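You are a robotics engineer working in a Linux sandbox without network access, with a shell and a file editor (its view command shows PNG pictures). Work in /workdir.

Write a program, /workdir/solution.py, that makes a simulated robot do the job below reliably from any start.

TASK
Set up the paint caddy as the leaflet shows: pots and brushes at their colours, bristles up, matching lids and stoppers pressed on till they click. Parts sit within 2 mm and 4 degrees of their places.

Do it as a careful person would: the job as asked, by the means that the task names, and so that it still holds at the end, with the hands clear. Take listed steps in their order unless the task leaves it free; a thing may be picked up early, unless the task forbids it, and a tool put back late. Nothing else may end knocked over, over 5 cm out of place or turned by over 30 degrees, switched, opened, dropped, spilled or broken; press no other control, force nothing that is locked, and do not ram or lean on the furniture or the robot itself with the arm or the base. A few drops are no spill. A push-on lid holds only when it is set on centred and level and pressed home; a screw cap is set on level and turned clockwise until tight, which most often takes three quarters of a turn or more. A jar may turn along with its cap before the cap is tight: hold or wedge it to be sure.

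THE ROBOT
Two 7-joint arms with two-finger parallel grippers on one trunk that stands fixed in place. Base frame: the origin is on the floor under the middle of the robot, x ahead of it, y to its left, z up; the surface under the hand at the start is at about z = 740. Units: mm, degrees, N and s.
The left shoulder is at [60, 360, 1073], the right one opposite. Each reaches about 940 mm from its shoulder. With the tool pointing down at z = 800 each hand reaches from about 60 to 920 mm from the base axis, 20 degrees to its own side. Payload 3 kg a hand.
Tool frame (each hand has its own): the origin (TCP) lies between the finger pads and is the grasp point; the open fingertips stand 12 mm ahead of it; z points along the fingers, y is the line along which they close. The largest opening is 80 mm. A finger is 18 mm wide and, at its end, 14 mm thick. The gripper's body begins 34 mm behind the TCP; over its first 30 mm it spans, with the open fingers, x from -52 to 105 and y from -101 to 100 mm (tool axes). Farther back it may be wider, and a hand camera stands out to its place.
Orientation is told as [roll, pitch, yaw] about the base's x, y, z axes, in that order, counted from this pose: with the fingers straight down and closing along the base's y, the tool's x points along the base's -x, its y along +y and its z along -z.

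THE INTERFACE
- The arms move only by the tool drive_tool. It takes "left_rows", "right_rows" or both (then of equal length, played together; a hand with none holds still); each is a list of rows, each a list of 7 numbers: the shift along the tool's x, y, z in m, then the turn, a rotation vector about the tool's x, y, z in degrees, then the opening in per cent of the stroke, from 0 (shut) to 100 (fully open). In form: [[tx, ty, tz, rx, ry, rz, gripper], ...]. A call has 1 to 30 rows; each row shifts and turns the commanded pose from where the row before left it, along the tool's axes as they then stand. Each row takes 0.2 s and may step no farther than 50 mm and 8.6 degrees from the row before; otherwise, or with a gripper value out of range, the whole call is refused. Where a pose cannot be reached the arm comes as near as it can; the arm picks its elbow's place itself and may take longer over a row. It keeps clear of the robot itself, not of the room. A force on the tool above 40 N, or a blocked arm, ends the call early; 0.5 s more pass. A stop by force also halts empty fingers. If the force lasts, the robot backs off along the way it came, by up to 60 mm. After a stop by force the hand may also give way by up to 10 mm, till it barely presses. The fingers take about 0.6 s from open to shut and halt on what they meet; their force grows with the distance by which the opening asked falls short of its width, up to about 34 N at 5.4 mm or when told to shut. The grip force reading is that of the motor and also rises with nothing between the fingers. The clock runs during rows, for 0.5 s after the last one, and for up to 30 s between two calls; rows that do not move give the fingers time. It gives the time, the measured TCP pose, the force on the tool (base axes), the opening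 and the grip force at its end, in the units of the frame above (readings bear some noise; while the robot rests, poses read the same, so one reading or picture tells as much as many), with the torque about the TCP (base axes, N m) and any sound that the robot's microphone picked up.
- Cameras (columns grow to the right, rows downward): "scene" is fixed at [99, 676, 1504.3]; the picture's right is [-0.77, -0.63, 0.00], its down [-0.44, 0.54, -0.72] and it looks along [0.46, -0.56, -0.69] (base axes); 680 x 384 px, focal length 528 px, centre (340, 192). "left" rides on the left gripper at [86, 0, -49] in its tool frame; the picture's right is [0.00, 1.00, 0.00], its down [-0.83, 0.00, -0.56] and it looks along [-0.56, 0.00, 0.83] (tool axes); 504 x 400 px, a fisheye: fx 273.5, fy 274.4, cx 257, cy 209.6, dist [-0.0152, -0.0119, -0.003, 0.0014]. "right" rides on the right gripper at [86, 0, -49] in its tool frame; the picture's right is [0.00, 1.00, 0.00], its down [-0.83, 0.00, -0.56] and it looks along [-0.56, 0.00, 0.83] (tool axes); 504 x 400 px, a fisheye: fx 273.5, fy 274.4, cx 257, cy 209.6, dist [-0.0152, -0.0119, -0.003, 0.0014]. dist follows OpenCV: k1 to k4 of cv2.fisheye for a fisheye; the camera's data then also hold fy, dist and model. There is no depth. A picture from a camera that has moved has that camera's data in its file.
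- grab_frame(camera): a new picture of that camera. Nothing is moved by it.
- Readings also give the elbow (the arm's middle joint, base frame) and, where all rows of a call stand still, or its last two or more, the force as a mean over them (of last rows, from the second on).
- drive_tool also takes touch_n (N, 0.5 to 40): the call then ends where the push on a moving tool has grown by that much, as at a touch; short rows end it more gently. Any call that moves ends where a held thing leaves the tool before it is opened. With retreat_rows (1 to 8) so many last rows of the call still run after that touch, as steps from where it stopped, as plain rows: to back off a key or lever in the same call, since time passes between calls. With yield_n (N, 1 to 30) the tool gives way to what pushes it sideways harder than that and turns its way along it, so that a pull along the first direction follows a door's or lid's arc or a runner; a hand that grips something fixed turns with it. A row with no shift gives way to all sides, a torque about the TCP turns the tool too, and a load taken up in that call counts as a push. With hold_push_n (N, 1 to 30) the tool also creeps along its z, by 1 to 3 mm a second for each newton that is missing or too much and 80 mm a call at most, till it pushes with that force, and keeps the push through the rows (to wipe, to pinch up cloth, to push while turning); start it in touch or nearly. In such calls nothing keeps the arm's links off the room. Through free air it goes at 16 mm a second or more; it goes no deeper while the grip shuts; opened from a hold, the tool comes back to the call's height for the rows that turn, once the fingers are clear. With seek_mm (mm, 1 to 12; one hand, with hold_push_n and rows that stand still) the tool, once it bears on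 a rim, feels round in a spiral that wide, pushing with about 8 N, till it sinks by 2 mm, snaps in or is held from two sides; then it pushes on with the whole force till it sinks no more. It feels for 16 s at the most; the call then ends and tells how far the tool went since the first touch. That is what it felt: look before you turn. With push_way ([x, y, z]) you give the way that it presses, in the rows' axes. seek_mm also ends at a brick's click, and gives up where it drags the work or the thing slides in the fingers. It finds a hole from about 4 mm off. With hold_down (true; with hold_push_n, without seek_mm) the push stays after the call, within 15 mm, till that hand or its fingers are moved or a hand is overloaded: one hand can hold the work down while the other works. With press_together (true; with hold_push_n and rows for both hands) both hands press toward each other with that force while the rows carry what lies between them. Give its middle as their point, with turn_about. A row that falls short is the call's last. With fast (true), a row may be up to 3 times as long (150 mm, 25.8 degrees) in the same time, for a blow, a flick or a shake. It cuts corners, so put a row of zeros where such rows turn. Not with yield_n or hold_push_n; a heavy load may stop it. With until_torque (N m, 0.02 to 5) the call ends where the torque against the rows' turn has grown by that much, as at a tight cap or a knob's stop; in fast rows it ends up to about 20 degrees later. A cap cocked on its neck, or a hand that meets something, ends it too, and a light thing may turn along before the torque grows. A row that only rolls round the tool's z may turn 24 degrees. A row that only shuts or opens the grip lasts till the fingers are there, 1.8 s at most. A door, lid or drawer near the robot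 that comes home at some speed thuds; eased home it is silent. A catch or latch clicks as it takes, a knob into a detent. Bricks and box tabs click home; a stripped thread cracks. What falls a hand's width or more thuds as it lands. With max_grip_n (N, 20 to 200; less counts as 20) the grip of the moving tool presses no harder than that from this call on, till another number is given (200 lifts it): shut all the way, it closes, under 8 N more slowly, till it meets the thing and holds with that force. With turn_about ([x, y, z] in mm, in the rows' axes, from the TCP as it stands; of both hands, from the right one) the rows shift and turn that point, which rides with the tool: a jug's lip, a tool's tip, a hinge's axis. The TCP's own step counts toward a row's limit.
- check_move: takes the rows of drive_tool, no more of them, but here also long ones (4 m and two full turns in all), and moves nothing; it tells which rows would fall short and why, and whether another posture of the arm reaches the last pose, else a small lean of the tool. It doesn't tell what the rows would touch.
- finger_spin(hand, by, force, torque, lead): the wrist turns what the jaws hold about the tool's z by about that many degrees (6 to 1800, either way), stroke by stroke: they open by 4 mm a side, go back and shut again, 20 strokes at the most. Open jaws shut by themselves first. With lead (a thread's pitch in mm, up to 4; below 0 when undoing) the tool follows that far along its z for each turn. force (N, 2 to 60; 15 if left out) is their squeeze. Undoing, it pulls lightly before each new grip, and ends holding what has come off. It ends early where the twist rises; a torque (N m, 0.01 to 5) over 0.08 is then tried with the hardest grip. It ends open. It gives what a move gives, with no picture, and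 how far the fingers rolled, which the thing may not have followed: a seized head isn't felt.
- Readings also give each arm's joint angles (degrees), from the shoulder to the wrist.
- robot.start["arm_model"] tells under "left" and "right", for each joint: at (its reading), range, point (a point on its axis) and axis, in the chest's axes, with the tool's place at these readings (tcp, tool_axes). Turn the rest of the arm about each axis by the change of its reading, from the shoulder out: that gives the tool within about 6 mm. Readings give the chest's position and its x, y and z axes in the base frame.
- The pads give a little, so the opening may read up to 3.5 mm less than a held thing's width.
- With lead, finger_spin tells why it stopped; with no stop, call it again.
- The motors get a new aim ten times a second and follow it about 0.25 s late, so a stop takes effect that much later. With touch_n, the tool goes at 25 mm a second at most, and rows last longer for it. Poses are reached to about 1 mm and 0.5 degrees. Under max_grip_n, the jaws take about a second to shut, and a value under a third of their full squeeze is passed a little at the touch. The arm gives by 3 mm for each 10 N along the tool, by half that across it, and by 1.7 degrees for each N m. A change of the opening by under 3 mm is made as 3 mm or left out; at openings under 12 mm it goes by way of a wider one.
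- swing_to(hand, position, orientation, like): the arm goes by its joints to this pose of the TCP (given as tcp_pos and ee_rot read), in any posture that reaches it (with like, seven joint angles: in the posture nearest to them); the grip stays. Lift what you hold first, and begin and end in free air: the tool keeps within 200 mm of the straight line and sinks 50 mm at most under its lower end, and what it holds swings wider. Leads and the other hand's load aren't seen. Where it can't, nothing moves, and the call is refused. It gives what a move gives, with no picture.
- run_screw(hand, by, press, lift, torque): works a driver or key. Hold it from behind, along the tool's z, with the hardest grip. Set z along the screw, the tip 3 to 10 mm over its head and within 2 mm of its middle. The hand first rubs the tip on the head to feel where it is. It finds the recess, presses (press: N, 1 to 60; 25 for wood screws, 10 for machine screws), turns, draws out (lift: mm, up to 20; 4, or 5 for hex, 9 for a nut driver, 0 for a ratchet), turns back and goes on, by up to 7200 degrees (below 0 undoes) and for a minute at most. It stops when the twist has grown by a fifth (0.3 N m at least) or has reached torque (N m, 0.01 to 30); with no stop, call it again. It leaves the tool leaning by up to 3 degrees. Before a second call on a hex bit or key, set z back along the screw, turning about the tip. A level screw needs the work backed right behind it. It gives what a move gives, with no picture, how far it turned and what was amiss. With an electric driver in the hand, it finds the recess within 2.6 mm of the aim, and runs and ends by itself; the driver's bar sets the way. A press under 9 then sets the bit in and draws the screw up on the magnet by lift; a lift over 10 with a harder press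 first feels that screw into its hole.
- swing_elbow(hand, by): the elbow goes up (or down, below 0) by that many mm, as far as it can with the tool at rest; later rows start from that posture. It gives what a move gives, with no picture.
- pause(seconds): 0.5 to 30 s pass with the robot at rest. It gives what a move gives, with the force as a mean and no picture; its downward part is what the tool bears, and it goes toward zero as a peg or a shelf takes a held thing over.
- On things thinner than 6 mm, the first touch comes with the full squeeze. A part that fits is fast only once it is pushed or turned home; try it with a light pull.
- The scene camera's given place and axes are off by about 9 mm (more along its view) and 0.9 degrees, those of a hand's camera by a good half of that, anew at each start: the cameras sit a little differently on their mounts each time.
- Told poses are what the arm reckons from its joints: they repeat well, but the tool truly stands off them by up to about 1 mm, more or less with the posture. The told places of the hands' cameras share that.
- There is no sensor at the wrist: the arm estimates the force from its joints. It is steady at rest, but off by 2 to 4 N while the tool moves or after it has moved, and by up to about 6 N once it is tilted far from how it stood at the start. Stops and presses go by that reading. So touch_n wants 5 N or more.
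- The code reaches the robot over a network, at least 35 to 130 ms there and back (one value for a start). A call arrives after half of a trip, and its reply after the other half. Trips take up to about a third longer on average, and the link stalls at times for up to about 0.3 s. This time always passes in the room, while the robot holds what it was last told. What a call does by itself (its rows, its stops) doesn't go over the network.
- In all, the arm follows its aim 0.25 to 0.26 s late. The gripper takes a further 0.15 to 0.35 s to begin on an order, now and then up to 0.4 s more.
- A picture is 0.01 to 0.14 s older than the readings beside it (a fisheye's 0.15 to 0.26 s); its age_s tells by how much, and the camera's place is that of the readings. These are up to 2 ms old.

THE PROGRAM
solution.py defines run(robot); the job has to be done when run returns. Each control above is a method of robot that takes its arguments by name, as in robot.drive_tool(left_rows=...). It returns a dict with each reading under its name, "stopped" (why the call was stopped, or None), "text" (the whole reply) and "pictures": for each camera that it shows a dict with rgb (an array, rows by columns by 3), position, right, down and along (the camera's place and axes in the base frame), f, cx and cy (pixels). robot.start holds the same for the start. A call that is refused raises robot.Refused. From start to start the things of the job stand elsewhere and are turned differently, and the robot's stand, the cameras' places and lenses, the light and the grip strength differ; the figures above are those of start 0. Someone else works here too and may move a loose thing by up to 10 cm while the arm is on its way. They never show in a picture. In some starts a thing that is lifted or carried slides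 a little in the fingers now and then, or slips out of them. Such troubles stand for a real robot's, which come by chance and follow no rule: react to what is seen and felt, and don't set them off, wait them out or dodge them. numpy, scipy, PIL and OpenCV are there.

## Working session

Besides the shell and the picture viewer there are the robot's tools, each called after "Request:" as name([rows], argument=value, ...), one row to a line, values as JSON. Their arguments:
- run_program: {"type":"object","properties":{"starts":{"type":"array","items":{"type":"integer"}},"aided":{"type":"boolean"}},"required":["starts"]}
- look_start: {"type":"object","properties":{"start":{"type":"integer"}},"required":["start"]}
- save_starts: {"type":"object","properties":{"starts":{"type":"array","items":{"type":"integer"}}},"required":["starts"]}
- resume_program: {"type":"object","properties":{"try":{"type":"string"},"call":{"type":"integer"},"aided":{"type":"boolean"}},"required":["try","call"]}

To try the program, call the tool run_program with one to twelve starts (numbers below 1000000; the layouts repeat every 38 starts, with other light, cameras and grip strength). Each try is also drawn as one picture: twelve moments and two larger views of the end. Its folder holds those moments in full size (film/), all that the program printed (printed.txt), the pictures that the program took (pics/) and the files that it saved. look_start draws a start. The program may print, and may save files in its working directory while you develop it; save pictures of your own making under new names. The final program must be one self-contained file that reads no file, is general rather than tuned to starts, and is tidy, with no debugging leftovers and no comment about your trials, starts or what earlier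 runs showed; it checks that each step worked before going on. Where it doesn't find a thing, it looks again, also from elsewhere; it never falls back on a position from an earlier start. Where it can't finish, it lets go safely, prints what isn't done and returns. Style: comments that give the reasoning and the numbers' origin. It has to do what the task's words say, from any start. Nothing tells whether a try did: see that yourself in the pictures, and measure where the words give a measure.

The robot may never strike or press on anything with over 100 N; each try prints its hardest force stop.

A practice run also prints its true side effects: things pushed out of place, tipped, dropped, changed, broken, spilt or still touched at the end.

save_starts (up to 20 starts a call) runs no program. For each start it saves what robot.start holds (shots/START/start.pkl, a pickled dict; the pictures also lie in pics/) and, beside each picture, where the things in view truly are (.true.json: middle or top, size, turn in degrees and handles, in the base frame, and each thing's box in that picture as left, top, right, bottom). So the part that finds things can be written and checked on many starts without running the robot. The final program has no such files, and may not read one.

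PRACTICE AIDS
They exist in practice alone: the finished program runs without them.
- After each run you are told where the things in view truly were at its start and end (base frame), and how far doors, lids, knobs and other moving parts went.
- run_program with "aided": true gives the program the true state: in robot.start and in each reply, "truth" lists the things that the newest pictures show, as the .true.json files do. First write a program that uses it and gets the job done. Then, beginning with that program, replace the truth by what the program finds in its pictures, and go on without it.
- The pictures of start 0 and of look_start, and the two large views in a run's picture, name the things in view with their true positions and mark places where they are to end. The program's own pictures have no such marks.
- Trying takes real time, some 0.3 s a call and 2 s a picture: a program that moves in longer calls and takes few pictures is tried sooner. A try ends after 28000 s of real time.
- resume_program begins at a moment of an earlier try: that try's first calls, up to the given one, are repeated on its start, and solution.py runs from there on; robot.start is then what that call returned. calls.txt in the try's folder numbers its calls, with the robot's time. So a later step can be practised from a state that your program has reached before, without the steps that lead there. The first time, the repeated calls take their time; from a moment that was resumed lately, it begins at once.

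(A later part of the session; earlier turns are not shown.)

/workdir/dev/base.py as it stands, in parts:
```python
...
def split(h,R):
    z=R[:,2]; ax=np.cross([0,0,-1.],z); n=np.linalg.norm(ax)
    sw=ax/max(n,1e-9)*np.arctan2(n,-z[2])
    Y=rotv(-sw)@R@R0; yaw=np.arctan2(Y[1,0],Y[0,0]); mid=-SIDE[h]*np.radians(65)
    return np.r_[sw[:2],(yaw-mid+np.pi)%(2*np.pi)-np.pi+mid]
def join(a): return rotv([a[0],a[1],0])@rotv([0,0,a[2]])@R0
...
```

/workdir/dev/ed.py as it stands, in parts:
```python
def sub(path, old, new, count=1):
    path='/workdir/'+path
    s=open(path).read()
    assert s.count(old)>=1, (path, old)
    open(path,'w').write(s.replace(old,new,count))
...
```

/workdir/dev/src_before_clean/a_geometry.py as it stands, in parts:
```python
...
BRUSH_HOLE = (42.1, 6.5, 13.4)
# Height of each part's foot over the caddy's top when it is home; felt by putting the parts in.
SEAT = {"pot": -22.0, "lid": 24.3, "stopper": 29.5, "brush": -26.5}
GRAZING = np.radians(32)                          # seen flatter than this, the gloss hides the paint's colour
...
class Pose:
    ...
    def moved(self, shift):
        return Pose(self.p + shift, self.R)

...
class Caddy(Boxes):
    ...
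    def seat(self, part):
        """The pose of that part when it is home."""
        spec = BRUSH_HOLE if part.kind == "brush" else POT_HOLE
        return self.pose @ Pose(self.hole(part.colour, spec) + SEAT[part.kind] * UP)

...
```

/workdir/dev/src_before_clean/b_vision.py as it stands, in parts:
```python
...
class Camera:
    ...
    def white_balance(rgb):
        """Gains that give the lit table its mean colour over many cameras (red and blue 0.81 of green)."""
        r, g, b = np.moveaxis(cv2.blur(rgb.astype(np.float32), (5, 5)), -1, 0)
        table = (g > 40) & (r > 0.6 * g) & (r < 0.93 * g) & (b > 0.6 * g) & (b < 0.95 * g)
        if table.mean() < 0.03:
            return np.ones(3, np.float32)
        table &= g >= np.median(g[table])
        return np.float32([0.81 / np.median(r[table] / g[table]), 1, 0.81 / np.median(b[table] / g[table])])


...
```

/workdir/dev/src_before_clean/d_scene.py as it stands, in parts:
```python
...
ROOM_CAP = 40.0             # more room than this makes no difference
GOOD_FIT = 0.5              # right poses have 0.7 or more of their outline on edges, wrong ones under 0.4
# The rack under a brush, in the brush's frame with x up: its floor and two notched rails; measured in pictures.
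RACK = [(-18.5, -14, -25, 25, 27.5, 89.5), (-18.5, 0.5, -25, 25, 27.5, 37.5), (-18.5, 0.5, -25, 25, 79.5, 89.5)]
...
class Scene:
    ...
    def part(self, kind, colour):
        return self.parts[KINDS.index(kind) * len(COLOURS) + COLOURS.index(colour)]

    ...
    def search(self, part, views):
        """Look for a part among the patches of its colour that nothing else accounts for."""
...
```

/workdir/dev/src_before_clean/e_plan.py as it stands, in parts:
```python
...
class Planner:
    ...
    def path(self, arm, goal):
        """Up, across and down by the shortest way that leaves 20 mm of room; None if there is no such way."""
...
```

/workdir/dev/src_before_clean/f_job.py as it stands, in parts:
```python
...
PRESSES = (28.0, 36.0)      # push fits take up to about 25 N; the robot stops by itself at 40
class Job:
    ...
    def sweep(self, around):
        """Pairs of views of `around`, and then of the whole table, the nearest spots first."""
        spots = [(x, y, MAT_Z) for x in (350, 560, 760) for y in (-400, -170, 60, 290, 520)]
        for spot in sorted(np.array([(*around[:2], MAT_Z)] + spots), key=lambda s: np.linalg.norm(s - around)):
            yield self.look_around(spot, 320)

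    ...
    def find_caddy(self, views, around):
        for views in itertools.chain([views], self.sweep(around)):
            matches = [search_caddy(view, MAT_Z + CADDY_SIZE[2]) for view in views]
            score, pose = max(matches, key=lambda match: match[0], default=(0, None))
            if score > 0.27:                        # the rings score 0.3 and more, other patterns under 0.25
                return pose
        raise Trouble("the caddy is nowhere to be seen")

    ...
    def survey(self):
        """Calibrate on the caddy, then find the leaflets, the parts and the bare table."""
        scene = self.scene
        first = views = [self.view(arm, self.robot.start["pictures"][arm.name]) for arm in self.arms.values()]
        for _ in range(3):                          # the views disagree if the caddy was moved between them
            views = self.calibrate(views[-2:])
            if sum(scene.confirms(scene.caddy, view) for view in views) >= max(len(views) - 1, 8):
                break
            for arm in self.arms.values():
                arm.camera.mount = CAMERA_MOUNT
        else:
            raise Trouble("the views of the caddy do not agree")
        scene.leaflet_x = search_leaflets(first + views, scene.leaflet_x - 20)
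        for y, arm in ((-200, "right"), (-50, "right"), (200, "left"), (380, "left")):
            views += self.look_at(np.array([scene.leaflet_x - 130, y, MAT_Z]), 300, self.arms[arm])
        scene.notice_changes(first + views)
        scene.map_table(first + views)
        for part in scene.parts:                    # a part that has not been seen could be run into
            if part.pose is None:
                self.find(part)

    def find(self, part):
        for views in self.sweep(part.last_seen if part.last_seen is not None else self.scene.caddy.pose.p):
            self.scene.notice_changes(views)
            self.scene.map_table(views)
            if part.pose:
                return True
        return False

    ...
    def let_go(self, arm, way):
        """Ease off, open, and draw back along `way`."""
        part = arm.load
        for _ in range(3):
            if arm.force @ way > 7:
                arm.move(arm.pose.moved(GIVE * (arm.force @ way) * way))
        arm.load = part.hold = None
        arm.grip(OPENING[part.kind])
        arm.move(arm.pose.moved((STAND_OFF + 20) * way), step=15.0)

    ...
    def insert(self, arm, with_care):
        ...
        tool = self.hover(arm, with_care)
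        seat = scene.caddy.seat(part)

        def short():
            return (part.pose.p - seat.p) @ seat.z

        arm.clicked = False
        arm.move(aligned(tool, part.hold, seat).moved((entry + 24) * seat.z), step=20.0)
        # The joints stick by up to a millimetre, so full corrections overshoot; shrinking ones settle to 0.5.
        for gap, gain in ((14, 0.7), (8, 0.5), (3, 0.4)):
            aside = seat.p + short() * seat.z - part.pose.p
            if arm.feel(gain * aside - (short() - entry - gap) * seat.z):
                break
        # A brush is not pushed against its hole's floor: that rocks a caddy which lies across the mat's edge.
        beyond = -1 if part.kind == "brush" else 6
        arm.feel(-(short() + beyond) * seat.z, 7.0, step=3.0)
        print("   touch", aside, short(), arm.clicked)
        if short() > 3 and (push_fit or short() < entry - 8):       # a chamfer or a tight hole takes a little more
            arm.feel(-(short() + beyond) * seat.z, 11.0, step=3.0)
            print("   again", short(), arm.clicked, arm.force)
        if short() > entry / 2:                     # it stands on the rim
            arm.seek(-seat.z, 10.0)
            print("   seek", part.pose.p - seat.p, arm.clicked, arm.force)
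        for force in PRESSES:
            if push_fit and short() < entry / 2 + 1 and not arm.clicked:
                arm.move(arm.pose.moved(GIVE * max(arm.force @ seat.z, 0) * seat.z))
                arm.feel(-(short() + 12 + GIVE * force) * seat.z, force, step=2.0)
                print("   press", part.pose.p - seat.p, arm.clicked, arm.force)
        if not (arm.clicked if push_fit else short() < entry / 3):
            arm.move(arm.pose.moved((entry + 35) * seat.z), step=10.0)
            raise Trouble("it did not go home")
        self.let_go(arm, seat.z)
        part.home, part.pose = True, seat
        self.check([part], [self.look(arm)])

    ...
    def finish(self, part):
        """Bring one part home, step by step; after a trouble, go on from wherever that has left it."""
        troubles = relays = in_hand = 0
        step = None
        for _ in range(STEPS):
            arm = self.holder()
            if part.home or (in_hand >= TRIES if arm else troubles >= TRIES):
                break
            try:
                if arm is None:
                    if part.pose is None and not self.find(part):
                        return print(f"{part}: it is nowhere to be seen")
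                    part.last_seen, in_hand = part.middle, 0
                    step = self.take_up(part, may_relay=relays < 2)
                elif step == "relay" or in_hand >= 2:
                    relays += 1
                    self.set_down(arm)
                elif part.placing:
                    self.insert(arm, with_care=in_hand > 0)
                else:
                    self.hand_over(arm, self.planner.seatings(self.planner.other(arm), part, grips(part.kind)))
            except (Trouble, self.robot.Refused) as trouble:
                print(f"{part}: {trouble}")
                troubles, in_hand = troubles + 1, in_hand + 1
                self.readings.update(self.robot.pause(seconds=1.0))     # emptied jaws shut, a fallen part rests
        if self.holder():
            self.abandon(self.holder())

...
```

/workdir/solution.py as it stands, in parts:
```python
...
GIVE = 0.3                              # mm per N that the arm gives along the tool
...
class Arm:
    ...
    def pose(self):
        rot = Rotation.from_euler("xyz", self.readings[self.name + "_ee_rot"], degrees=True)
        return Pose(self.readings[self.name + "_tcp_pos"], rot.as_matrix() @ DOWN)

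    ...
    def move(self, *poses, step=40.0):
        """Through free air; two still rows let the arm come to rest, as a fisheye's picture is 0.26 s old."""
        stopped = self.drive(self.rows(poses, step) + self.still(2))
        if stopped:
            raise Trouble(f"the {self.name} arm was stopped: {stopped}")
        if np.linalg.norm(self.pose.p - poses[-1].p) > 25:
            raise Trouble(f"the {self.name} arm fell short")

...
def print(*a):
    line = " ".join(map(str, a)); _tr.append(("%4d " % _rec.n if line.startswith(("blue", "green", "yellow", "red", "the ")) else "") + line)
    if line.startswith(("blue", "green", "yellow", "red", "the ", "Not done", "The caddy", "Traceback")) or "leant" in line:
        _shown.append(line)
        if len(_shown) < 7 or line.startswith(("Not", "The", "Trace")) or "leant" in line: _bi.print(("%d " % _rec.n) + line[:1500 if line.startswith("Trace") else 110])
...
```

```bash
cd /workdir/dev && python - <<'E'
exec(open('ed.py').read())
import re
p='/workdir/src/f_job.py'
s=open(p).read()
s=re.sub(r'\n *print\("   [a-z]+",.*\)(?=\n)','',s)
open(p,'w').write(s)
F='src/f_job.py'
sub(F,'''            if score > 0.27:                        # the rings score 0.3 and more, other patterns under 0.25
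''','''            if score > 0.27:                        # 1 is all eight rings in full colour; over two have to show
''')
sub(F,'''        """Pairs of views of `around`, and then of the whole table, the nearest spots first."""
''','''        """Pairs of views of `around`, and then of the whole table, the nearest spots first."""
        # From 320 mm a picture takes in over 400 mm of the table, so the views of these spots overlap.
''')
sub(F,'''        for y, arm in ((-200, "right"), (-50, "right"), (200, "left"), (380, "left")):
''','''        # The views of the caddy take in the table's near half; these add the strip before the leaflets.
        for y, arm in ((-200, "right"), (-50, "right"), (200, "left"), (380, "left")):
''')
sub(F,'''                    if part.pose is None and not self.find(part):
                        return print(f"{part}: it is nowhere to be seen")
''','''                    if part.pose is None and not self.find(part):
                        print(f"{part}: it is nowhere to be seen")
                        return
''')
sub(F,'''            if arm.force @ way > 7:
''','''            if arm.force @ way > 7:                 # more than the reading's own error
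''')
sub(F,'''        if part.pose is None or np.linalg.norm(part.middle - believed.middle) > 15 \\
''','''        # A small change only shifts the grip; after a larger one the reach and the room have to be planned anew.
        if part.pose is None or np.linalg.norm(part.middle - believed.middle) > 15 \\
''')
sub(F,'''        # The joints stick by up to a millimetre, so full corrections overshoot; shrinking ones settle to 0.5.
''','''        # The joints stick by up to a millimetre, so full corrections would overshoot; shrinking ones settle.
''')
sub(F,'''        def short():
''','''        def short():
            """How far the part still stands over its seat."""
''')
sub(F,'''        for force in PRESSES:
            if push_fit and short() < entry / 2 + 1 and not arm.clicked:
                arm.move(arm.pose.moved(GIVE * max(arm.force @ seat.z, 0) * seat.z))
''','''        for force in PRESSES:
            if push_fit and short() < entry / 2 + 1 and not arm.clicked:
                # A touch counts from the push that is there already, so ease off first.
                arm.move(arm.pose.moved(GIVE * max(arm.force @ seat.z, 0) * seat.z))
''')
sub('src/d_scene.py','''GOOD_FIT = 0.5              # right poses have 0.7 or more of their outline on edges, wrong ones under 0.4
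''','''GOOD_FIT = 0.5              # share of an outline that has to lie on edges; glare and shade may hide the rest
''')
sub('src/a_geometry.py','''# Height of each part's foot over the caddy's top when it is home; felt by putting the parts in.
''','''# Height of each part's foot over the caddy's top when it is home: the holes' depths and the fits' overlaps.
''')
sub('src/b_vision.py','''        """Gains that give the lit table its mean colour over many cameras (red and blue 0.81 of green)."""
''','''        """Gains that undo the camera's cast: the lit table's red and blue are truly 0.81 of its green."""
''')
E
cd /workdir && grep -n "print(" src/*.py && cat src/*.py > solution.py && python -m py_compile solution.py && awk 'length>120' solution.py && python - <<'E'
import ast,re
src=open('/workdir/solution.py').read()
t=ast.parse(src)
names=set()
for n in ast.walk(t):
    if isinstance(n,(ast.FunctionDef,ast.ClassDef)): names.add(n.name)
for n in t.body:
    if isinstance(n,ast.Assign):
        for x in ast.walk(n.targets[0]):
            if isinstance(x,ast.Name): names.add(x.id)
for n in sorted(names):
    if len(re.findall(r'\b'+n+r'\b',src))<2: print('unused',n)
print([l for l in src.split('\n') if re.search(r'\b(trial|start \d|run \d|truth|debug)',l,re.I)])
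E
```

```text
src/f_job.py:353:                    print(f"{part}: it is not in its place")
src/f_job.py:387:            print(f"{subject}: {trouble}")
src/f_job.py:394:                print(f"{part}: it has slipped out of the fingers")
src/f_job.py:411:                        print(f"{part}: it is nowhere to be seen")
src/f_job.py:423:                print(f"{part}: {trouble}")
src/f_job.py:483:    print("Not done: " + ", ".join(undone) if undone else "The caddy is set up.")
unused __matmul__
unused __str__
['                trial = part.at(Pose.along(middle - axis * part.length / 2, axis))', '                if fit(trial, views, others, [5, 4, 3], [4, 4, 4, 20, 20, 20]) > best[0] - 0.25:', '                    best = max(best, (self.refit(trial, views), trial.pose), key=lambda b: b[0])', '            trial = part.at(pose)', '            if trial.middle[0] > self.leaflet_x or any(', '                    np.linalg.norm(trial.middle - t.middle) < 7 and degrees_between(pose.z, t.pose.z) < 20', '            agree = self.refit(trial, views) + 0.05 * (trial.pose.z[2] > 0.9)', '                best = (agree, trial.pose)']
```

```bash
cd /workdir && sed -i 's/\btrial\b/guess/g' src/d_scene.py && cat src/*.py > solution.py && python -m py_compile solution.py && awk 'length>120' solution.py; md5sum solution.py; wc -l solution.py
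```

```text
e86e96048005486669beb9a251db3f92  solution.py
1759 solution.py
```

Request:
run_program(starts=[38,39,40,41,42,43,44,45,46,47], aided=false)

```text
start 38: the program ran to its end; ended at 1002 s after 660 calls; force stops 0; side effects: none; picture: runs/021_start38/film.png
truly, at the start (base frame, mm): paint caddy middle [503.0, 55.0, 761.0], turned -127.0 degrees; non-spill pot middle [655.0, 277.0, 775.0], turned -90.0 degrees; chubby brush middle [739.0, 78.0, 764.0], turned -90.0 degrees; non-spill pot middle [525.0, 294.0, 775.0], turned -76.0 degrees; chubby brush middle [739.0, -14.0, 764.0], turned -90.0 degrees; non-spill pot middle [660.0, 406.0, 775.0], turned 140.0 degrees; chubby brush middle [739.0, 32.0, 764.0], turned -90.0 degrees; non-spill pot middle [498.0, 422.0, 772.0], turned 170.0 degrees; chubby brush middle [739.0, 124.0, 764.0], turned -90.0 degrees; funnel lid middle [556.0, -295.0, 753.0], turned 127.0 degrees; pot stopper middle [742.0, -127.0, 758.0], turned -177.0 degrees; funnel lid middle [643.0, -249.0, 753.0], turned 177.0 degrees; pot stopper middle [800.0, -97.0, 758.0], turned 59.0 degrees; funnel lid middle [502.0, -180.0, 752.0], turned 86.0 degrees; pot stopper middle [793.0, 224.0, 758.0], turned 104.0 degrees; funnel lid middle [655.0, -167.0, 753.0], turned 0.0 degrees
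truly, at the end (base frame, mm): paint caddy middle [504.0, 56.0, 761.0], turned -127.0 degrees; non-spill pot middle [559.0, 156.0, 785.0], turned 108.0 degrees; chubby brush middle [603.0, 121.0, 825.0], turned 178.0 degrees; non-spill pot middle [513.0, 96.0, 783.0], turned 49.0 degrees; chubby brush middle [557.0, 60.0, 823.0], turned 179.0 degrees; non-spill pot middle [467.0, 35.0, 781.0], turned 146.0 degrees; chubby brush middle [511.0, 0.0, 822.0], turned 175.0 degrees; non-spill pot middle [421.0, -25.0, 779.0], turned -146.0 degrees; chubby brush middle [465.0, -60.0, 820.0], turned -3.0 degrees; funnel lid middle [558.0, 156.0, 810.0], turned 32.0 degrees; pot stopper middle [557.0, 156.0, 819.0], turned 108.0 degrees; funnel lid middle [512.0, 96.0, 808.0], turned -110.0 degrees; pot stopper middle [511.0, 96.0, 817.0], turned -125.0 degrees; funnel lid middle [466.0, 35.0, 806.0], turned 118.0 degrees; pot stopper middle [465.0, 35.0, 815.0], turned -94.0 degrees; funnel lid middle [420.0, -25.0, 804.0], turned 45.0 degrees
yellow brush: there is less room round it than it seemed
The caddy is set up.

start 39: the program ran to its end; ended at 961 s after 597 calls; force stops 0; side effects: none; picture: runs/021_start39/film.png
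truly, at the start (base frame, mm): paint caddy middle [580.0, 105.0, 761.0], turned -90.0 degrees; non-spill pot middle [655.0, 327.0, 775.0], turned -90.0 degrees; chubby brush middle [739.0, 128.0, 764.0], turned -90.0 degrees; non-spill pot middle [525.0, 342.0, 775.0], turned -123.0 degrees; chubby brush middle [739.0, 36.0, 764.0], turned -90.0 degrees; non-spill pot middle [720.0, 408.0, 775.0], turned -48.0 degrees; chubby brush middle [739.0, 82.0, 764.0], turned -90.0 degrees; non-spill pot middle [616.0, 429.0, 775.0], turned 115.0 degrees; chubby brush middle [739.0, 174.0, 764.0], turned -90.0 degrees; funnel lid middle [545.0, -223.0, 753.0], turned -115.0 degrees; pot stopper middle [741.0, -85.0, 758.0], turned 85.0 degrees; funnel lid middle [708.0, -257.0, 753.0], turned -88.0 degrees; pot stopper middle [806.0, -19.0, 758.0], turned -29.0 degrees; funnel lid middle [539.0, -105.0, 753.0], turned 117.0 degrees; pot stopper middle [798.0, 266.0, 758.0], turned 53.0 degrees; funnel lid middle [655.0, -117.0, 753.0], turned 0.0 degrees
truly, at the end (base frame, mm): paint caddy middle [581.0, 105.0, 761.0], turned -90.0 degrees; non-spill pot middle [564.0, 218.0, 783.0], turned 117.0 degrees; chubby brush middle [622.0, 219.0, 821.0], turned 40.0 degrees; non-spill pot middle [564.0, 143.0, 783.0], turned 93.0 degrees; chubby brush middle [623.0, 143.0, 821.0], turned 144.0 degrees; non-spill pot middle [565.0, 67.0, 783.0], turned -102.0 degrees; chubby brush middle [623.0, 67.0, 821.0], turned -132.0 degrees; non-spill pot middle [565.0, -9.0, 783.0], turned 2.0 degrees; chubby brush middle [623.0, -9.0, 821.0], turned 26.0 degrees; funnel lid middle [564.0, 218.0, 808.0], turned -177.0 degrees; pot stopper middle [564.0, 218.0, 817.0], turned -9.0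 degrees; funnel lid middle [564.0, 143.0, 808.0], turned 74.0 degrees; pot stopper middle [564.0, 143.0, 817.0], turned 2.0 degrees; funnel lid middle [565.0, 67.0, 808.0], turned -139.0 degrees; pot stopper middle [565.0, 67.0, 817.0], turned -75.0 degrees; funnel lid middle [565.0, -9.0, 808.0], turned -109.0 degrees
The caddy is set up.

start 40: the program ran to its end; ended at 870 s after 578 calls; force stops 0; side effects: none; picture: runs/021_start40/film.png
truly, at the start (base frame, mm): paint caddy middle [518.0, 195.0, 761.0], turned -124.0 degrees; non-spill pot middle [647.0, 410.0, 775.0], turned -157.0 degrees; chubby brush middle [739.0, 228.0, 764.0], turned -90.0 degrees; non-spill pot middle [531.0, 407.0, 775.0], turned -76.0 degrees; chubby brush middle [739.0, 136.0, 764.0], turned -90.0 degrees; non-spill pot middle [712.0, 496.0, 775.0], turned -174.0 degrees; chubby brush middle [739.0, 182.0, 764.0], turned -90.0 degrees; non-spill pot middle [552.0, 578.0, 773.0], turned 124.0 degrees; chubby brush middle [739.0, 274.0, 764.0], turned -90.0 degrees; funnel lid middle [559.0, -122.0, 753.0], turned -87.0 degrees; pot stopper middle [805.0, 5.0, 758.0], turned 25.0 degrees; funnel lid middle [683.0, -115.0, 753.0], turned 113.0 degrees; pot stopper middle [745.0, 60.0, 758.0], turned 0.0 degrees; funnel lid middle [565.0, -17.0, 753.0], turned 0.0 degrees; pot stopper middle [803.0, 360.0, 758.0], turned 15.0 degrees; funnel lid middle [655.0, -17.0, 753.0], turned 0.0 degrees
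truly, at the end (base frame, mm): paint caddy middle [519.0, 195.0, 761.0], turned -124.0 degrees; non-spill pot middle [569.0, 299.0, 783.0], turned -83.0 degrees; chubby brush middle [618.0, 267.0, 821.0], turned -159.0 degrees; non-spill pot middle [527.0, 236.0, 783.0], turned 51.0 degrees; chubby brush middle [575.0, 204.0, 821.0], turned -72.0 degrees; non-spill pot middle [485.0, 173.0, 783.0], turned -145.0 degrees; chubby brush middle [533.0, 140.0, 821.0], turned -177.0 degrees; non-spill pot middle [443.0, 109.0, 783.0], turned 173.0 degrees; chubby brush middle [491.0, 78.0, 821.0], turned -40.0 degrees; funnel lid middle [569.0, 299.0, 808.0], turned -166.0 degrees; pot stopper middle [569.0, 299.0, 817.0], turned -129.0 degrees; funnel lid middle [527.0, 236.0, 808.0], turned -164.0 degrees; pot stopper middle [527.0, 236.0, 817.0], turned -38.0 degrees; funnel lid middle [485.0, 173.0, 808.0], turned 89.0 degrees; pot stopper middle [485.0, 173.0, 817.0], turned -1.0 degrees; funnel lid middle [443.0, 109.0, 808.0], turned -126.0 degrees
The caddy is set up.

start 41: the program ran to its end; ended at 860 s after 580 calls; force stops 0; side effects: none; picture: runs/021_start41/film.png
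truly, at the start (base frame, mm): paint caddy middle [527.0, 54.0, 761.0], turned 112.0 degrees; non-spill pot middle [701.0, 240.0, 775.0], turned 179.0 degrees; chubby brush middle [747.0, 72.0, 764.0], turned -92.0 degrees; non-spill pot middle [579.0, 276.0, 775.0], turned -92.0 degrees; chubby brush middle [745.0, -20.0, 764.0], turned -92.0 degrees; non-spill pot middle [733.0, 332.0, 775.0], turned -85.0 degrees; chubby brush middle [746.0, 26.0, 764.0], turned -92.0 degrees; non-spill pot middle [537.0, 379.0, 775.0], turned -144.0 degrees; chubby brush middle [748.0, 118.0, 764.0], turned -92.0 degrees; funnel lid middle [514.0, -267.0, 753.0], turned 46.0 degrees; pot stopper middle [795.0, -146.0, 758.0], turned 173.0 degrees; funnel lid middle [669.0, -315.0, 753.0], turned -119.0 degrees; pot stopper middle [786.0, -85.0, 758.0], turned 94.0 degrees; funnel lid middle [620.0, -170.0, 753.0], turned -120.0 degrees; pot stopper middle [756.0, 194.0, 758.0], turned -2.0 degrees; funnel lid middle [709.0, -162.0, 753.0], turned 172.0 degrees
truly, at the end (base frame, mm): paint caddy middle [528.0, 55.0, 761.0], turned 112.0 degrees; non-spill pot middle [585.0, -46.0, 783.0], turned 57.0 degrees; chubby brush middle [531.0, -66.0, 821.0], turned -51.0 degrees; non-spill pot middle [558.0, 26.0, 783.0], turned -140.0 degrees; chubby brush middle [503.0, 4.0, 821.0], turned -52.0 degrees; non-spill pot middle [530.0, 96.0, 783.0], turned -152.0 degrees; chubby brush middle [475.0, 75.0, 821.0], turned -53.0 degrees; non-spill pot middle [502.0, 167.0, 783.0], turned -28.0 degrees; chubby brush middle [447.0, 146.0, 821.0], turned -52.0 degrees; funnel lid middle [585.0, -46.0, 808.0], turned -26.0 degrees; pot stopper middle [585.0, -46.0, 817.0], turned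 119.0 degrees; funnel lid middle [558.0, 26.0, 808.0], turned 109.0 degrees; pot stopper middle [558.0, 26.0, 817.0], turned 58.0 degrees; funnel lid middle [530.0, 96.0, 808.0], turned -101.0 degrees; pot stopper middle [530.0, 96.0, 817.0], turned -69.0 degrees; funnel lid middle [502.0, 167.0, 808.0], turned -167.0 degrees
The caddy is set up.

start 42: the program ran to its end; ended at 904 s after 593 calls; force stops 0; side effects: none; picture: runs/021_start42/film.png
truly, at the start (base frame, mm): paint caddy middle [580.0, 105.0, 761.0], turned -90.0 degrees; non-spill pot middle [655.0, 327.0, 775.0], turned -90.0 degrees; chubby brush middle [739.0, 128.0, 764.0], turned -90.0 degrees; non-spill pot middle [457.0, 230.0, 769.0], turned -129.0 degrees; chubby brush middle [739.0, 36.0, 764.0], turned -90.0 degrees; non-spill pot middle [660.0, 439.0, 775.0], turned -29.0 degrees; chubby brush middle [739.0, 82.0, 764.0], turned -90.0 degrees; non-spill pot middle [575.0, 388.0, 775.0], turned -94.0 degrees; chubby brush middle [739.0, 174.0, 764.0], turned -90.0 degrees; funnel lid middle [544.0, -233.0, 753.0], turned 115.0 degrees; pot stopper middle [745.0, -105.0, 758.0], turned 0.0 degrees; funnel lid middle [657.0, -266.0, 752.0], turned -145.0 degrees; pot stopper middle [783.0, -57.0, 758.0], turned 144.0 degrees; funnel lid middle [565.0, -117.0, 753.0], turned 0.0 degrees; pot stopper middle [745.0, 250.0, 758.0], turned 0.0 degrees; funnel lid middle [656.0, -101.0, 753.0], turned -78.0 degrees
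truly, at the end (base frame, mm): paint caddy middle [581.0, 105.0, 761.0], turned -90.0 degrees; non-spill pot middle [565.0, 219.0, 783.0], turned 134.0 degrees; chubby brush middle [623.0, 220.0, 821.0], turned 33.0 degrees; non-spill pot middle [565.0, 143.0, 783.0], turned -64.0 degrees; chubby brush middle [623.0, 144.0, 821.0], turned 152.0 degrees; non-spill pot middle [565.0, 68.0, 783.0], turned -166.0 degrees; chubby brush middle [622.0, 67.0, 822.0], turned 137.0 degrees; non-spill pot middle [565.0, -8.0, 783.0], turned 99.0 degrees; chubby brush middle [623.0, -8.0, 821.0], turned 139.0 degrees; funnel lid middle [565.0, 219.0, 808.0], turned -61.0 degrees; pot stopper middle [565.0, 219.0, 817.0], turned -68.0 degrees; funnel lid middle [565.0, 143.0, 808.0], turned 83.0 degrees; pot stopper middle [565.0, 143.0, 817.0], turned -112.0 degrees; funnel lid middle [565.0, 68.0, 808.0], turned 10.0 degrees; pot stopper middle [565.0, 68.0, 817.0], turned -98.0 degrees; funnel lid middle [565.0, -8.0, 808.0], turned 59.0 degrees
The caddy is set up.

start 43: the program ran to its end; ended at 913 s after 591 calls; force stops 0; side effects: none; picture: runs/021_start43/film.png
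truly, at the start (base frame, mm): paint caddy middle [580.0, 105.0, 761.0], turned -90.0 degrees; non-spill pot middle [709.0, 328.0, 775.0], turned 124.0 degrees; chubby brush middle [739.0, 128.0, 764.0], turned -90.0 degrees; non-spill pot middle [620.0, 310.0, 775.0], turned -37.0 degrees; chubby brush middle [739.0, 36.0, 764.0], turned -90.0 degrees; non-spill pot middle [703.0, 412.0, 775.0], turned 167.0 degrees; chubby brush middle [739.0, 82.0, 764.0], turned -90.0 degrees; non-spill pot middle [582.0, 398.0, 775.0], turned 8.0 degrees; chubby brush middle [739.0, 174.0, 764.0], turned -90.0 degrees; funnel lid middle [543.0, -235.0, 753.0], turned -166.0 degrees; pot stopper middle [807.0, -70.0, 758.0], turned -64.0 degrees; funnel lid middle [702.0, -221.0, 753.0], turned -53.0 degrees; pot stopper middle [745.0, -40.0, 758.0], turned 0.0 degrees; funnel lid middle [524.0, -113.0, 753.0], turned -58.0 degrees; pot stopper middle [773.0, 228.0, 758.0], turned 133.0 degrees; funnel lid middle [655.0, -117.0, 753.0], turned 0.0 degrees
truly, at the end (base frame, mm): paint caddy middle [581.0, 105.0, 761.0], turned -90.0 degrees; non-spill pot middle [565.0, 218.0, 783.0], turned 162.0 degrees; chubby brush middle [623.0, 219.0, 821.0], turned -3.0 degrees; non-spill pot middle [565.0, 143.0, 783.0], turned -134.0 degrees; chubby brush middle [623.0, 143.0, 821.0], turned -37.0 degrees; non-spill pot middle [565.0, 66.0, 783.0], turned -2.0 degrees; chubby brush middle [623.0, 67.0, 821.0], turned 142.0 degrees; non-spill pot middle [565.0, -9.0, 783.0], turned 121.0 degrees; chubby brush middle [623.0, -9.0, 821.0], turned 177.0 degrees; funnel lid middle [565.0, 218.0, 808.0], turned -168.0 degrees; pot stopper middle [565.0, 218.0, 817.0], turned -48.0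 degrees; funnel lid middle [565.0, 143.0, 808.0], turned 143.0 degrees; pot stopper middle [565.0, 143.0, 817.0], turned -43.0 degrees; funnel lid middle [565.0, 66.0, 808.0], turned -36.0 degrees; pot stopper middle [565.0, 66.0, 817.0], turned -78.0 degrees; funnel lid middle [565.0, -9.0, 808.0], turned 72.0 degrees
The caddy is set up.

start 44: the program ran to its end; ended at 959 s after 627 calls; force stops 0; side effects: none; picture: runs/021_start44/film.png
truly, at the start (base frame, mm): paint caddy middle [485.0, 31.0, 760.0], turned 130.0 degrees; non-spill pot middle [658.0, 227.0, 775.0], turned -91.0 degrees; chubby brush middle [740.0, 27.0, 764.0], turned -91.0 degrees; non-spill pot middle [568.0, 250.0, 775.0], turned -121.0 degrees; chubby brush middle [739.0, -65.0, 764.0], turned -91.0 degrees; non-spill pot middle [671.0, 329.0, 775.0], turned -56.0 degrees; chubby brush middle [739.0, -19.0, 764.0], turned -91.0 degrees; non-spill pot middle [544.0, 347.0, 775.0], turned 58.0 degrees; chubby brush middle [740.0, 73.0, 764.0], turned -91.0 degrees; funnel lid middle [510.0, -347.0, 751.0], turned 24.0 degrees; pot stopper middle [723.0, -215.0, 758.0], turned -2.0 degrees; funnel lid middle [651.0, -307.0, 753.0], turned -1.0 degrees; pot stopper middle [709.0, -149.0, 758.0], turned -177.0 degrees; funnel lid middle [502.0, -221.0, 753.0], turned -74.0 degrees; pot stopper middle [774.0, 151.0, 758.0], turned -142.0 degrees; funnel lid middle [653.0, -217.0, 753.0], turned -1.0 degrees
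truly, at the end (base frame, mm): paint caddy middle [486.0, 32.0, 760.0], turned 130.0 degrees; non-spill pot middle [570.0, -46.0, 785.0], turned -30.0 degrees; chubby brush middle [524.0, -82.0, 822.0], turned 1.0 degrees; non-spill pot middle [521.0, 13.0, 783.0], turned -160.0 degrees; chubby brush middle [476.0, -24.0, 820.0], turned 179.0 degrees; non-spill pot middle [473.0, 71.0, 782.0], turned -146.0 degrees; chubby brush middle [427.0, 34.0, 819.0], turned 179.0 degrees; chubby brush middle [378.0, 93.0, 817.0], turned 2.0 degrees; funnel lid middle [570.0, -46.0, 810.0], turned -173.0 degrees; pot stopper middle [569.0, -46.0, 819.0], turned 20.0 degrees; funnel lid middle [520.0, 13.0, 808.0], turned 30.0 degrees; pot stopper middle [520.0, 13.0, 817.0], turned 93.0 degrees; funnel lid middle [472.0, 71.0, 806.0], turned 129.0 degrees; pot stopper middle [472.0, 71.0, 815.0], turned 71.0 degrees; funnel lid middle [424.0, 129.0, 805.0], turned -140.0 degrees; pot stopper middle [423.0, 129.0, 814.0], turned 50.0 degrees
The caddy is set up.

start 45: the program ran to its end; ended at 906 s after 599 calls; force stops 0; side effects: none; picture: runs/021_start45/film.png
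truly, at the start (base frame, mm): paint caddy middle [630.0, 155.0, 761.0], turned -90.0 degrees; non-spill pot middle [705.0, 377.0, 775.0], turned -90.0 degrees; chubby brush middle [789.0, 178.0, 764.0], turned -90.0 degrees; non-spill pot middle [600.0, 357.0, 775.0], turned 166.0 degrees; chubby brush middle [789.0, 86.0, 764.0], turned -90.0 degrees; non-spill pot middle [735.0, 509.0, 775.0], turned 100.0 degrees; chubby brush middle [789.0, 132.0, 764.0], turned -90.0 degrees; non-spill pot middle [649.0, 461.0, 775.0], turned -119.0 degrees; chubby brush middle [789.0, 224.0, 764.0], turned -90.0 degrees; funnel lid middle [658.0, -177.0, 753.0], turned -92.0 degrees; pot stopper middle [850.0, -1.0, 758.0], turned -69.0 degrees; funnel lid middle [750.0, -170.0, 753.0], turned 123.0 degrees; pot stopper middle [769.0, 23.0, 758.0], turned 88.0 degrees; funnel lid middle [577.0, -74.0, 753.0], turned -25.0 degrees; pot stopper middle [841.0, 279.0, 758.0], turned 129.0 degrees; funnel lid middle [705.0, -67.0, 753.0], turned 0.0 degrees
truly, at the end (base frame, mm): paint caddy middle [631.0, 155.0, 761.0], turned -90.0 degrees; non-spill pot middle [615.0, 269.0, 783.0], turned -85.0 degrees; chubby brush middle [674.0, 269.0, 821.0], turned -131.0 degrees; non-spill pot middle [616.0, 193.0, 783.0], turned -144.0 degrees; chubby brush middle [673.0, 193.0, 821.0], turned -117.0 degrees; non-spill pot middle [615.0, 117.0, 783.0], turned 20.0 degrees; chubby brush middle [673.0, 118.0, 821.0], turned -145.0 degrees; non-spill pot middle [615.0, 41.0, 783.0], turned -141.0 degrees; chubby brush middle [673.0, 41.0, 821.0], turned -56.0 degrees; funnel lid middle [615.0, 269.0, 808.0], turned 64.0 degrees; pot stopper middle [615.0, 269.0, 817.0], turned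 -58.0 degrees; funnel lid middle [616.0, 193.0, 808.0], turned -54.0 degrees; pot stopper middle [616.0, 193.0, 817.0], turned -28.0 degrees; funnel lid middle [615.0, 117.0, 808.0], turned 85.0 degrees; pot stopper middle [615.0, 117.0, 817.0], turned -51.0 degrees; funnel lid middle [615.0, 41.0, 808.0], turned 147.0 degrees
The caddy is set up.

start 46: the program ran to its end; ended at 925 s after 619 calls; force stops 0; side effects: none; picture: runs/021_start46/film.png
truly, at the start (base frame, mm): paint caddy middle [580.0, 155.0, 761.0], turned -90.0 degrees; non-spill pot middle [636.0, 358.0, 775.0], turned -161.0 degrees; chubby brush middle [739.0, 178.0, 764.0], turned -90.0 degrees; non-spill pot middle [548.0, 392.0, 775.0], turned 1.0 degrees; chubby brush middle [739.0, 86.0, 764.0], turned -90.0 degrees; non-spill pot middle [678.0, 461.0, 775.0], turned -154.0 degrees; chubby brush middle [739.0, 132.0, 764.0], turned -90.0 degrees; non-spill pot middle [513.0, 506.0, 775.0], turned -21.0 degrees; chubby brush middle [739.0, 224.0, 764.0], turned -90.0 degrees; funnel lid middle [565.0, -157.0, 753.0], turned 0.0 degrees; pot stopper middle [832.0, -57.0, 751.0], turned 86.0 degrees; funnel lid middle [657.0, -218.0, 752.0], turned 171.0 degrees; pot stopper middle [743.0, -13.0, 758.0], turned 90.0 degrees; funnel lid middle [565.0, -67.0, 753.0], turned 0.0 degrees; pot stopper middle [791.0, 284.0, 758.0], turned 95.0 degrees; funnel lid middle [671.0, -65.0, 753.0], turned -46.0 degrees
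truly, at the end (base frame, mm): paint caddy middle [581.0, 155.0, 761.0], turned -90.0 degrees; non-spill pot middle [564.0, 269.0, 783.0], turned -150.0 degrees; chubby brush middle [622.0, 269.0, 821.0], turned -133.0 degrees; non-spill pot middle [565.0, 193.0, 783.0], turned -71.0 degrees; chubby brush middle [622.0, 193.0, 821.0], turned -98.0 degrees; non-spill pot middle [565.0, 117.0, 783.0], turned -167.0 degrees; chubby brush middle [623.0, 117.0, 821.0], turned 151.0 degrees; non-spill pot middle [565.0, 41.0, 783.0], turned -85.0 degrees; chubby brush middle [622.0, 41.0, 821.0], turned 155.0 degrees; funnel lid middle [564.0, 269.0, 808.0], turned -60.0 degrees; pot stopper middle [564.0, 269.0, 817.0], turned 162.0 degrees; funnel lid middle [565.0, 193.0, 808.0], turned 142.0 degrees; pot stopper middle [565.0, 193.0, 817.0], turned -119.0 degrees; funnel lid middle [565.0, 117.0, 808.0], turned 12.0 degrees; pot stopper middle [565.0, 117.0, 817.0], turned -74.0 degrees; funnel lid middle [565.0, 41.0, 808.0], turned -89.0 degrees
The caddy is set up.

start 47: the program ran to its end; ended at 1068 s after 671 calls; force stops 0; side effects: none; picture: runs/021_start47/film.png
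truly, at the start (base frame, mm): paint caddy middle [535.0, 185.0, 760.0], turned -167.0 degrees; non-spill pot middle [701.0, 369.0, 775.0], turned -156.0 degrees; chubby brush middle [787.0, 181.0, 764.0], turned -90.0 degrees; non-spill pot middle [567.0, 399.0, 775.0], turned 10.0 degrees; chubby brush middle [787.0, 89.0, 764.0], turned -90.0 degrees; non-spill pot middle [685.0, 489.0, 775.0], turned -54.0 degrees; chubby brush middle [787.0, 135.0, 764.0], turned -90.0 degrees; non-spill pot middle [594.0, 487.0, 775.0], turned -77.0 degrees; chubby brush middle [787.0, 227.0, 764.0], turned -90.0 degrees; funnel lid middle [556.0, -144.0, 753.0], turned 75.0 degrees; pot stopper middle [805.0, -24.0, 758.0], turned -91.0 degrees; funnel lid middle [688.0, -168.0, 753.0], turned 3.0 degrees; pot stopper middle [747.0, 21.0, 758.0], turned 127.0 degrees; funnel lid middle [462.0, 13.0, 747.0], turned -10.0 degrees; pot stopper middle [821.0, 282.0, 758.0], turned 4.0 degrees; funnel lid middle [704.0, -64.0, 753.0], turned 0.0 degrees
truly, at the end (base frame, mm): paint caddy middle [534.0, 184.0, 760.0], turned -167.0 degrees; non-spill pot middle [641.0, 225.0, 786.0], turned 102.0 degrees; chubby brush middle [652.0, 169.0, 825.0], turned 131.0 degrees; non-spill pot middle [567.0, 208.0, 783.0], turned -137.0 degrees; chubby brush middle [578.0, 152.0, 822.0], turned -2.0 degrees; non-spill pot middle [492.0, 191.0, 781.0], turned -86.0 degrees; chubby brush middle [504.0, 135.0, 820.0], turned -5.0 degrees; non-spill pot middle [419.0, 174.0, 779.0], turned -98.0 degrees; chubby brush middle [430.0, 118.0, 817.0], turned -92.0 degrees; funnel lid middle [640.0, 225.0, 810.0], turned 76.0 degrees; pot stopper middle [640.0, 225.0, 819.0], turned -45.0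 degrees; funnel lid middle [566.0, 208.0, 808.0], turned 59.0 degrees; pot stopper middle [565.0, 208.0, 817.0], turned 174.0 degrees; funnel lid middle [492.0, 191.0, 806.0], turned -11.0 degrees; pot stopper middle [491.0, 191.0, 815.0], turned 151.0 degrees; funnel lid middle [418.0, 174.0, 803.0], turned 54.0 degrees
blue pot: it is not where it was
The caddy is set up.
```

```bash
cd /workdir/dev && cat > endcheck.py <<'E'
import numpy as np
from scipy.optimize import least_squares
from scipy.spatial.transform import Rotation as Rt
LOC={'p':(-16,22),'l':(-16,46.6),'s':(-16,55.7),'b':(42.1,60)}
def check(name,caddy,yaw,text):
    items=[(w[0],np.array([float(x) for x in w[1:].split(',')])) for w in text.split()]
    c=np.array(caddy,float); best=None
    for y0 in (yaw+90,yaw-90):
        R0=Rt.from_euler('z',y0,degrees=True).as_matrix()
        L=[]
        for k,p in items:
            y=(round(((p-c)@R0)[1]/76+1.5)-1.5)*76; L.append((LOC[k][0],y,LOC[k][1]))
        L=np.array(L); P=np.array([p for _,p in items]); W=np.array([(0,0,1) if k=='b' else (1,1,1) for k,_ in items])
        def res(v,raw=False):
            R=Rt.from_rotvec(v[3:]).as_matrix()@R0; e=(P-c-v[:3])@R-L
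            return (e,R) if raw else np.r_[(e*W).ravel(),v[:3]*2]
        s=least_squares(res,np.zeros(6))
        if best is None or s.cost<best[0]: best=(s.cost,)+res(s.x,True)
    _,e,R=best; d=np.linalg.norm(e,axis=1)
    print(name,'n',len(items),'slope %.1f'%np.degrees(np.arccos(R[2,2])),' worst mm:',' '.join('%s %.1f'%(k,max(x for x,(kk,_) in zip(d,items) if kk==k)) for k in 'plsb'))
E
python - <<'E'
from endcheck import check
check(38,(504,56,761),-127,"p559,156,785 b603,121,825 p513,96,783 b557,60,823 p467,35,781 b511,0,822 p421,-25,779 b465,-60,820 l558,156,810 s557,156,819 l512,96,808 s511,96,817 l466,35,806 s465,35,815 l420,-25,804")
check(39,(581,105,761),-90,"p564,218,783 b622,219,821 p564,143,783 b623,143,821 p565,67,783 b623,67,821 p565,-9,783 b623,-9,821 l564,218,808 s564,218,817 l564,143,808 s564,143,817 l565,67,808 s565,67,817 l565,-9,808")
check(40,(519,195,761),-124,"p569,299,783 b618,267,821 p527,236,783 b575,204,821 p485,173,783 b533,140,821 p443,109,783 b491,78,821 l569,299,808 s569,299,817 l527,236,808 s527,236,817 l485,173,808 s485,173,817 l443,109,808")
check(41,(528,55,761),112,"p585,-46,783 b531,-66,821 p558,26,783 b503,4,821 p530,96,783 b475,75,821 p502,167,783 b447,146,821 l585,-46,808 s585,-46,817 l558,26,808 s558,26,817 l530,96,808 s530,96,817 l502,167,808")
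check(42,(581,105,761),-90,"p565,219,783 b623,220,821 p565,143,783 b623,144,821 p565,68,783 b622,67,822 p565,-8,783 b623,-8,821 l565,219,808 s565,219,817 l565,143,808 s565,143,817 l565,68,808 s565,68,817 l565,-8,808")
check(43,(581,105,761),-90,"p565,218,783 b623,219,821 p565,143,783 b623,143,821 p565,66,783 b623,67,821 p565,-9,783 b623,-9,821 l565,218,808 s565,218,817 l565,143,808 s565,143,817 l565,66,808 s565,66,817 l565,-9,808")
check(44,(486,32,760),130,"p570,-46,785 b524,-82,822 p521,13,783 b476,-24,820 p473,71,782 b427,34,819 b378,93,817 l570,-46,810 s569,-46,819 l520,13,808 s520,13,817 l472,71,806 s472,71,815 l424,129,805 s423,129,814")
check(45,(631,155,761),-90,"p615,269,783 b674,269,821 p616,193,783 b673,193,821 p615,117,783 b673,118,821 p615,41,783 b673,41,821 l615,269,808 s615,269,817 l616,193,808 s616,193,817 l615,117,808 s615,117,817 l615,41,808")
check(46,(581,155,761),-90,"p564,269,783 b622,269,821 p565,193,783 b622,193,821 p565,117,783 b623,117,821 p565,41,783 b622,41,821 l564,269,808 s564,269,817 l565,193,808 s565,193,817 l565,117,808 s565,117,817 l565,41,808")
check(47,(534,184,760),-167,"p641,225,786 b652,169,825 p567,208,783 b578,152,822 p492,191,781 b504,135,820 p419,174,779 b430,118,817 l640,225,810 s640,225,819 l566,208,808 s565,208,817 l492,191,806 s491,191,815 l418,174,803")
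E
ls ../runs/021_start38/pics | tail -8; tail -12 ../runs/021_start38/calls.txt | cut -c1-200
```

```text
38 n 15 slope 2.7  worst mm: p 0.4 l 0.4 s 0.6 b 1.0
39 n 15 slope 0.1  worst mm: p 0.8 l 0.8 s 0.8 b 0.5
40 n 15 slope 0.1  worst mm: p 0.5 l 0.6 s 0.5 b 1.0
41 n 15 slope 0.2  worst mm: p 0.9 l 0.9 s 0.9 b 1.1
42 n 15 slope 0.0  worst mm: p 0.7 l 0.7 s 0.7 b 1.4
43 n 15 slope 0.1  worst mm: p 0.7 l 0.6 s 0.6 b 0.5
44 n 15 slope 1.9  worst mm: p 0.8 l 0.8 s 0.6 b 1.0
45 n 15 slope 0.2  worst mm: p 0.8 l 0.7 s 0.7 b 1.1
46 n 15 slope 0.1  worst mm: p 0.4 l 0.4 s 0.4 b 1.5
47 n 15 slope 1.9  worst mm: p 0.7 l 0.5 s 0.7 b 1.0
697_left.json
697_left.png
700_left.json
700_left.png
708_right.json
708_right.png
711_right.json
711_right.png
649 978.5 s check_move
650 985.0 s drive_tool
651 986.2 s drive_tool
652 987.8 s swing_to
653 987.9 s check_move
654 992.4 s drive_tool
655 992.5 s grab_frame
656 992.7 s check_move
657 995.8 s drive_tool
658 995.9 s grab_frame
659 997.8 s check_move
660 1001.9 s drive_tool
```

```bash
cd /workdir/dev && cat > endmont.py <<'E'
import sys,glob,os,cv2,numpy as np
rows=[]
for d in sys.argv[1:]:
    fs=sorted(glob.glob(f'/workdir/runs/{d}/pics/*.png'),key=lambda f:int(os.path.basename(f).split('_')[0]))
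    ims=[]
    for f in (fs[-3],fs[-1]):
        im=cv2.imread(f)[80:340,62:442].copy(); cv2.putText(im,d[4:],(4,16),0,0.55,(0,255,255),2); ims.append(im)
    rows.append(np.hstack(ims))
if len(rows)%2: rows.append(rows[0]*0)
cv2.imwrite('/workdir/v/a.png',np.vstack([np.hstack(rows[i:i+2]) for i in range(0,len(rows),2)]))
E
python endmont.py $(cd ../runs; ls -d 021_*)
```

```text
(no output)
```

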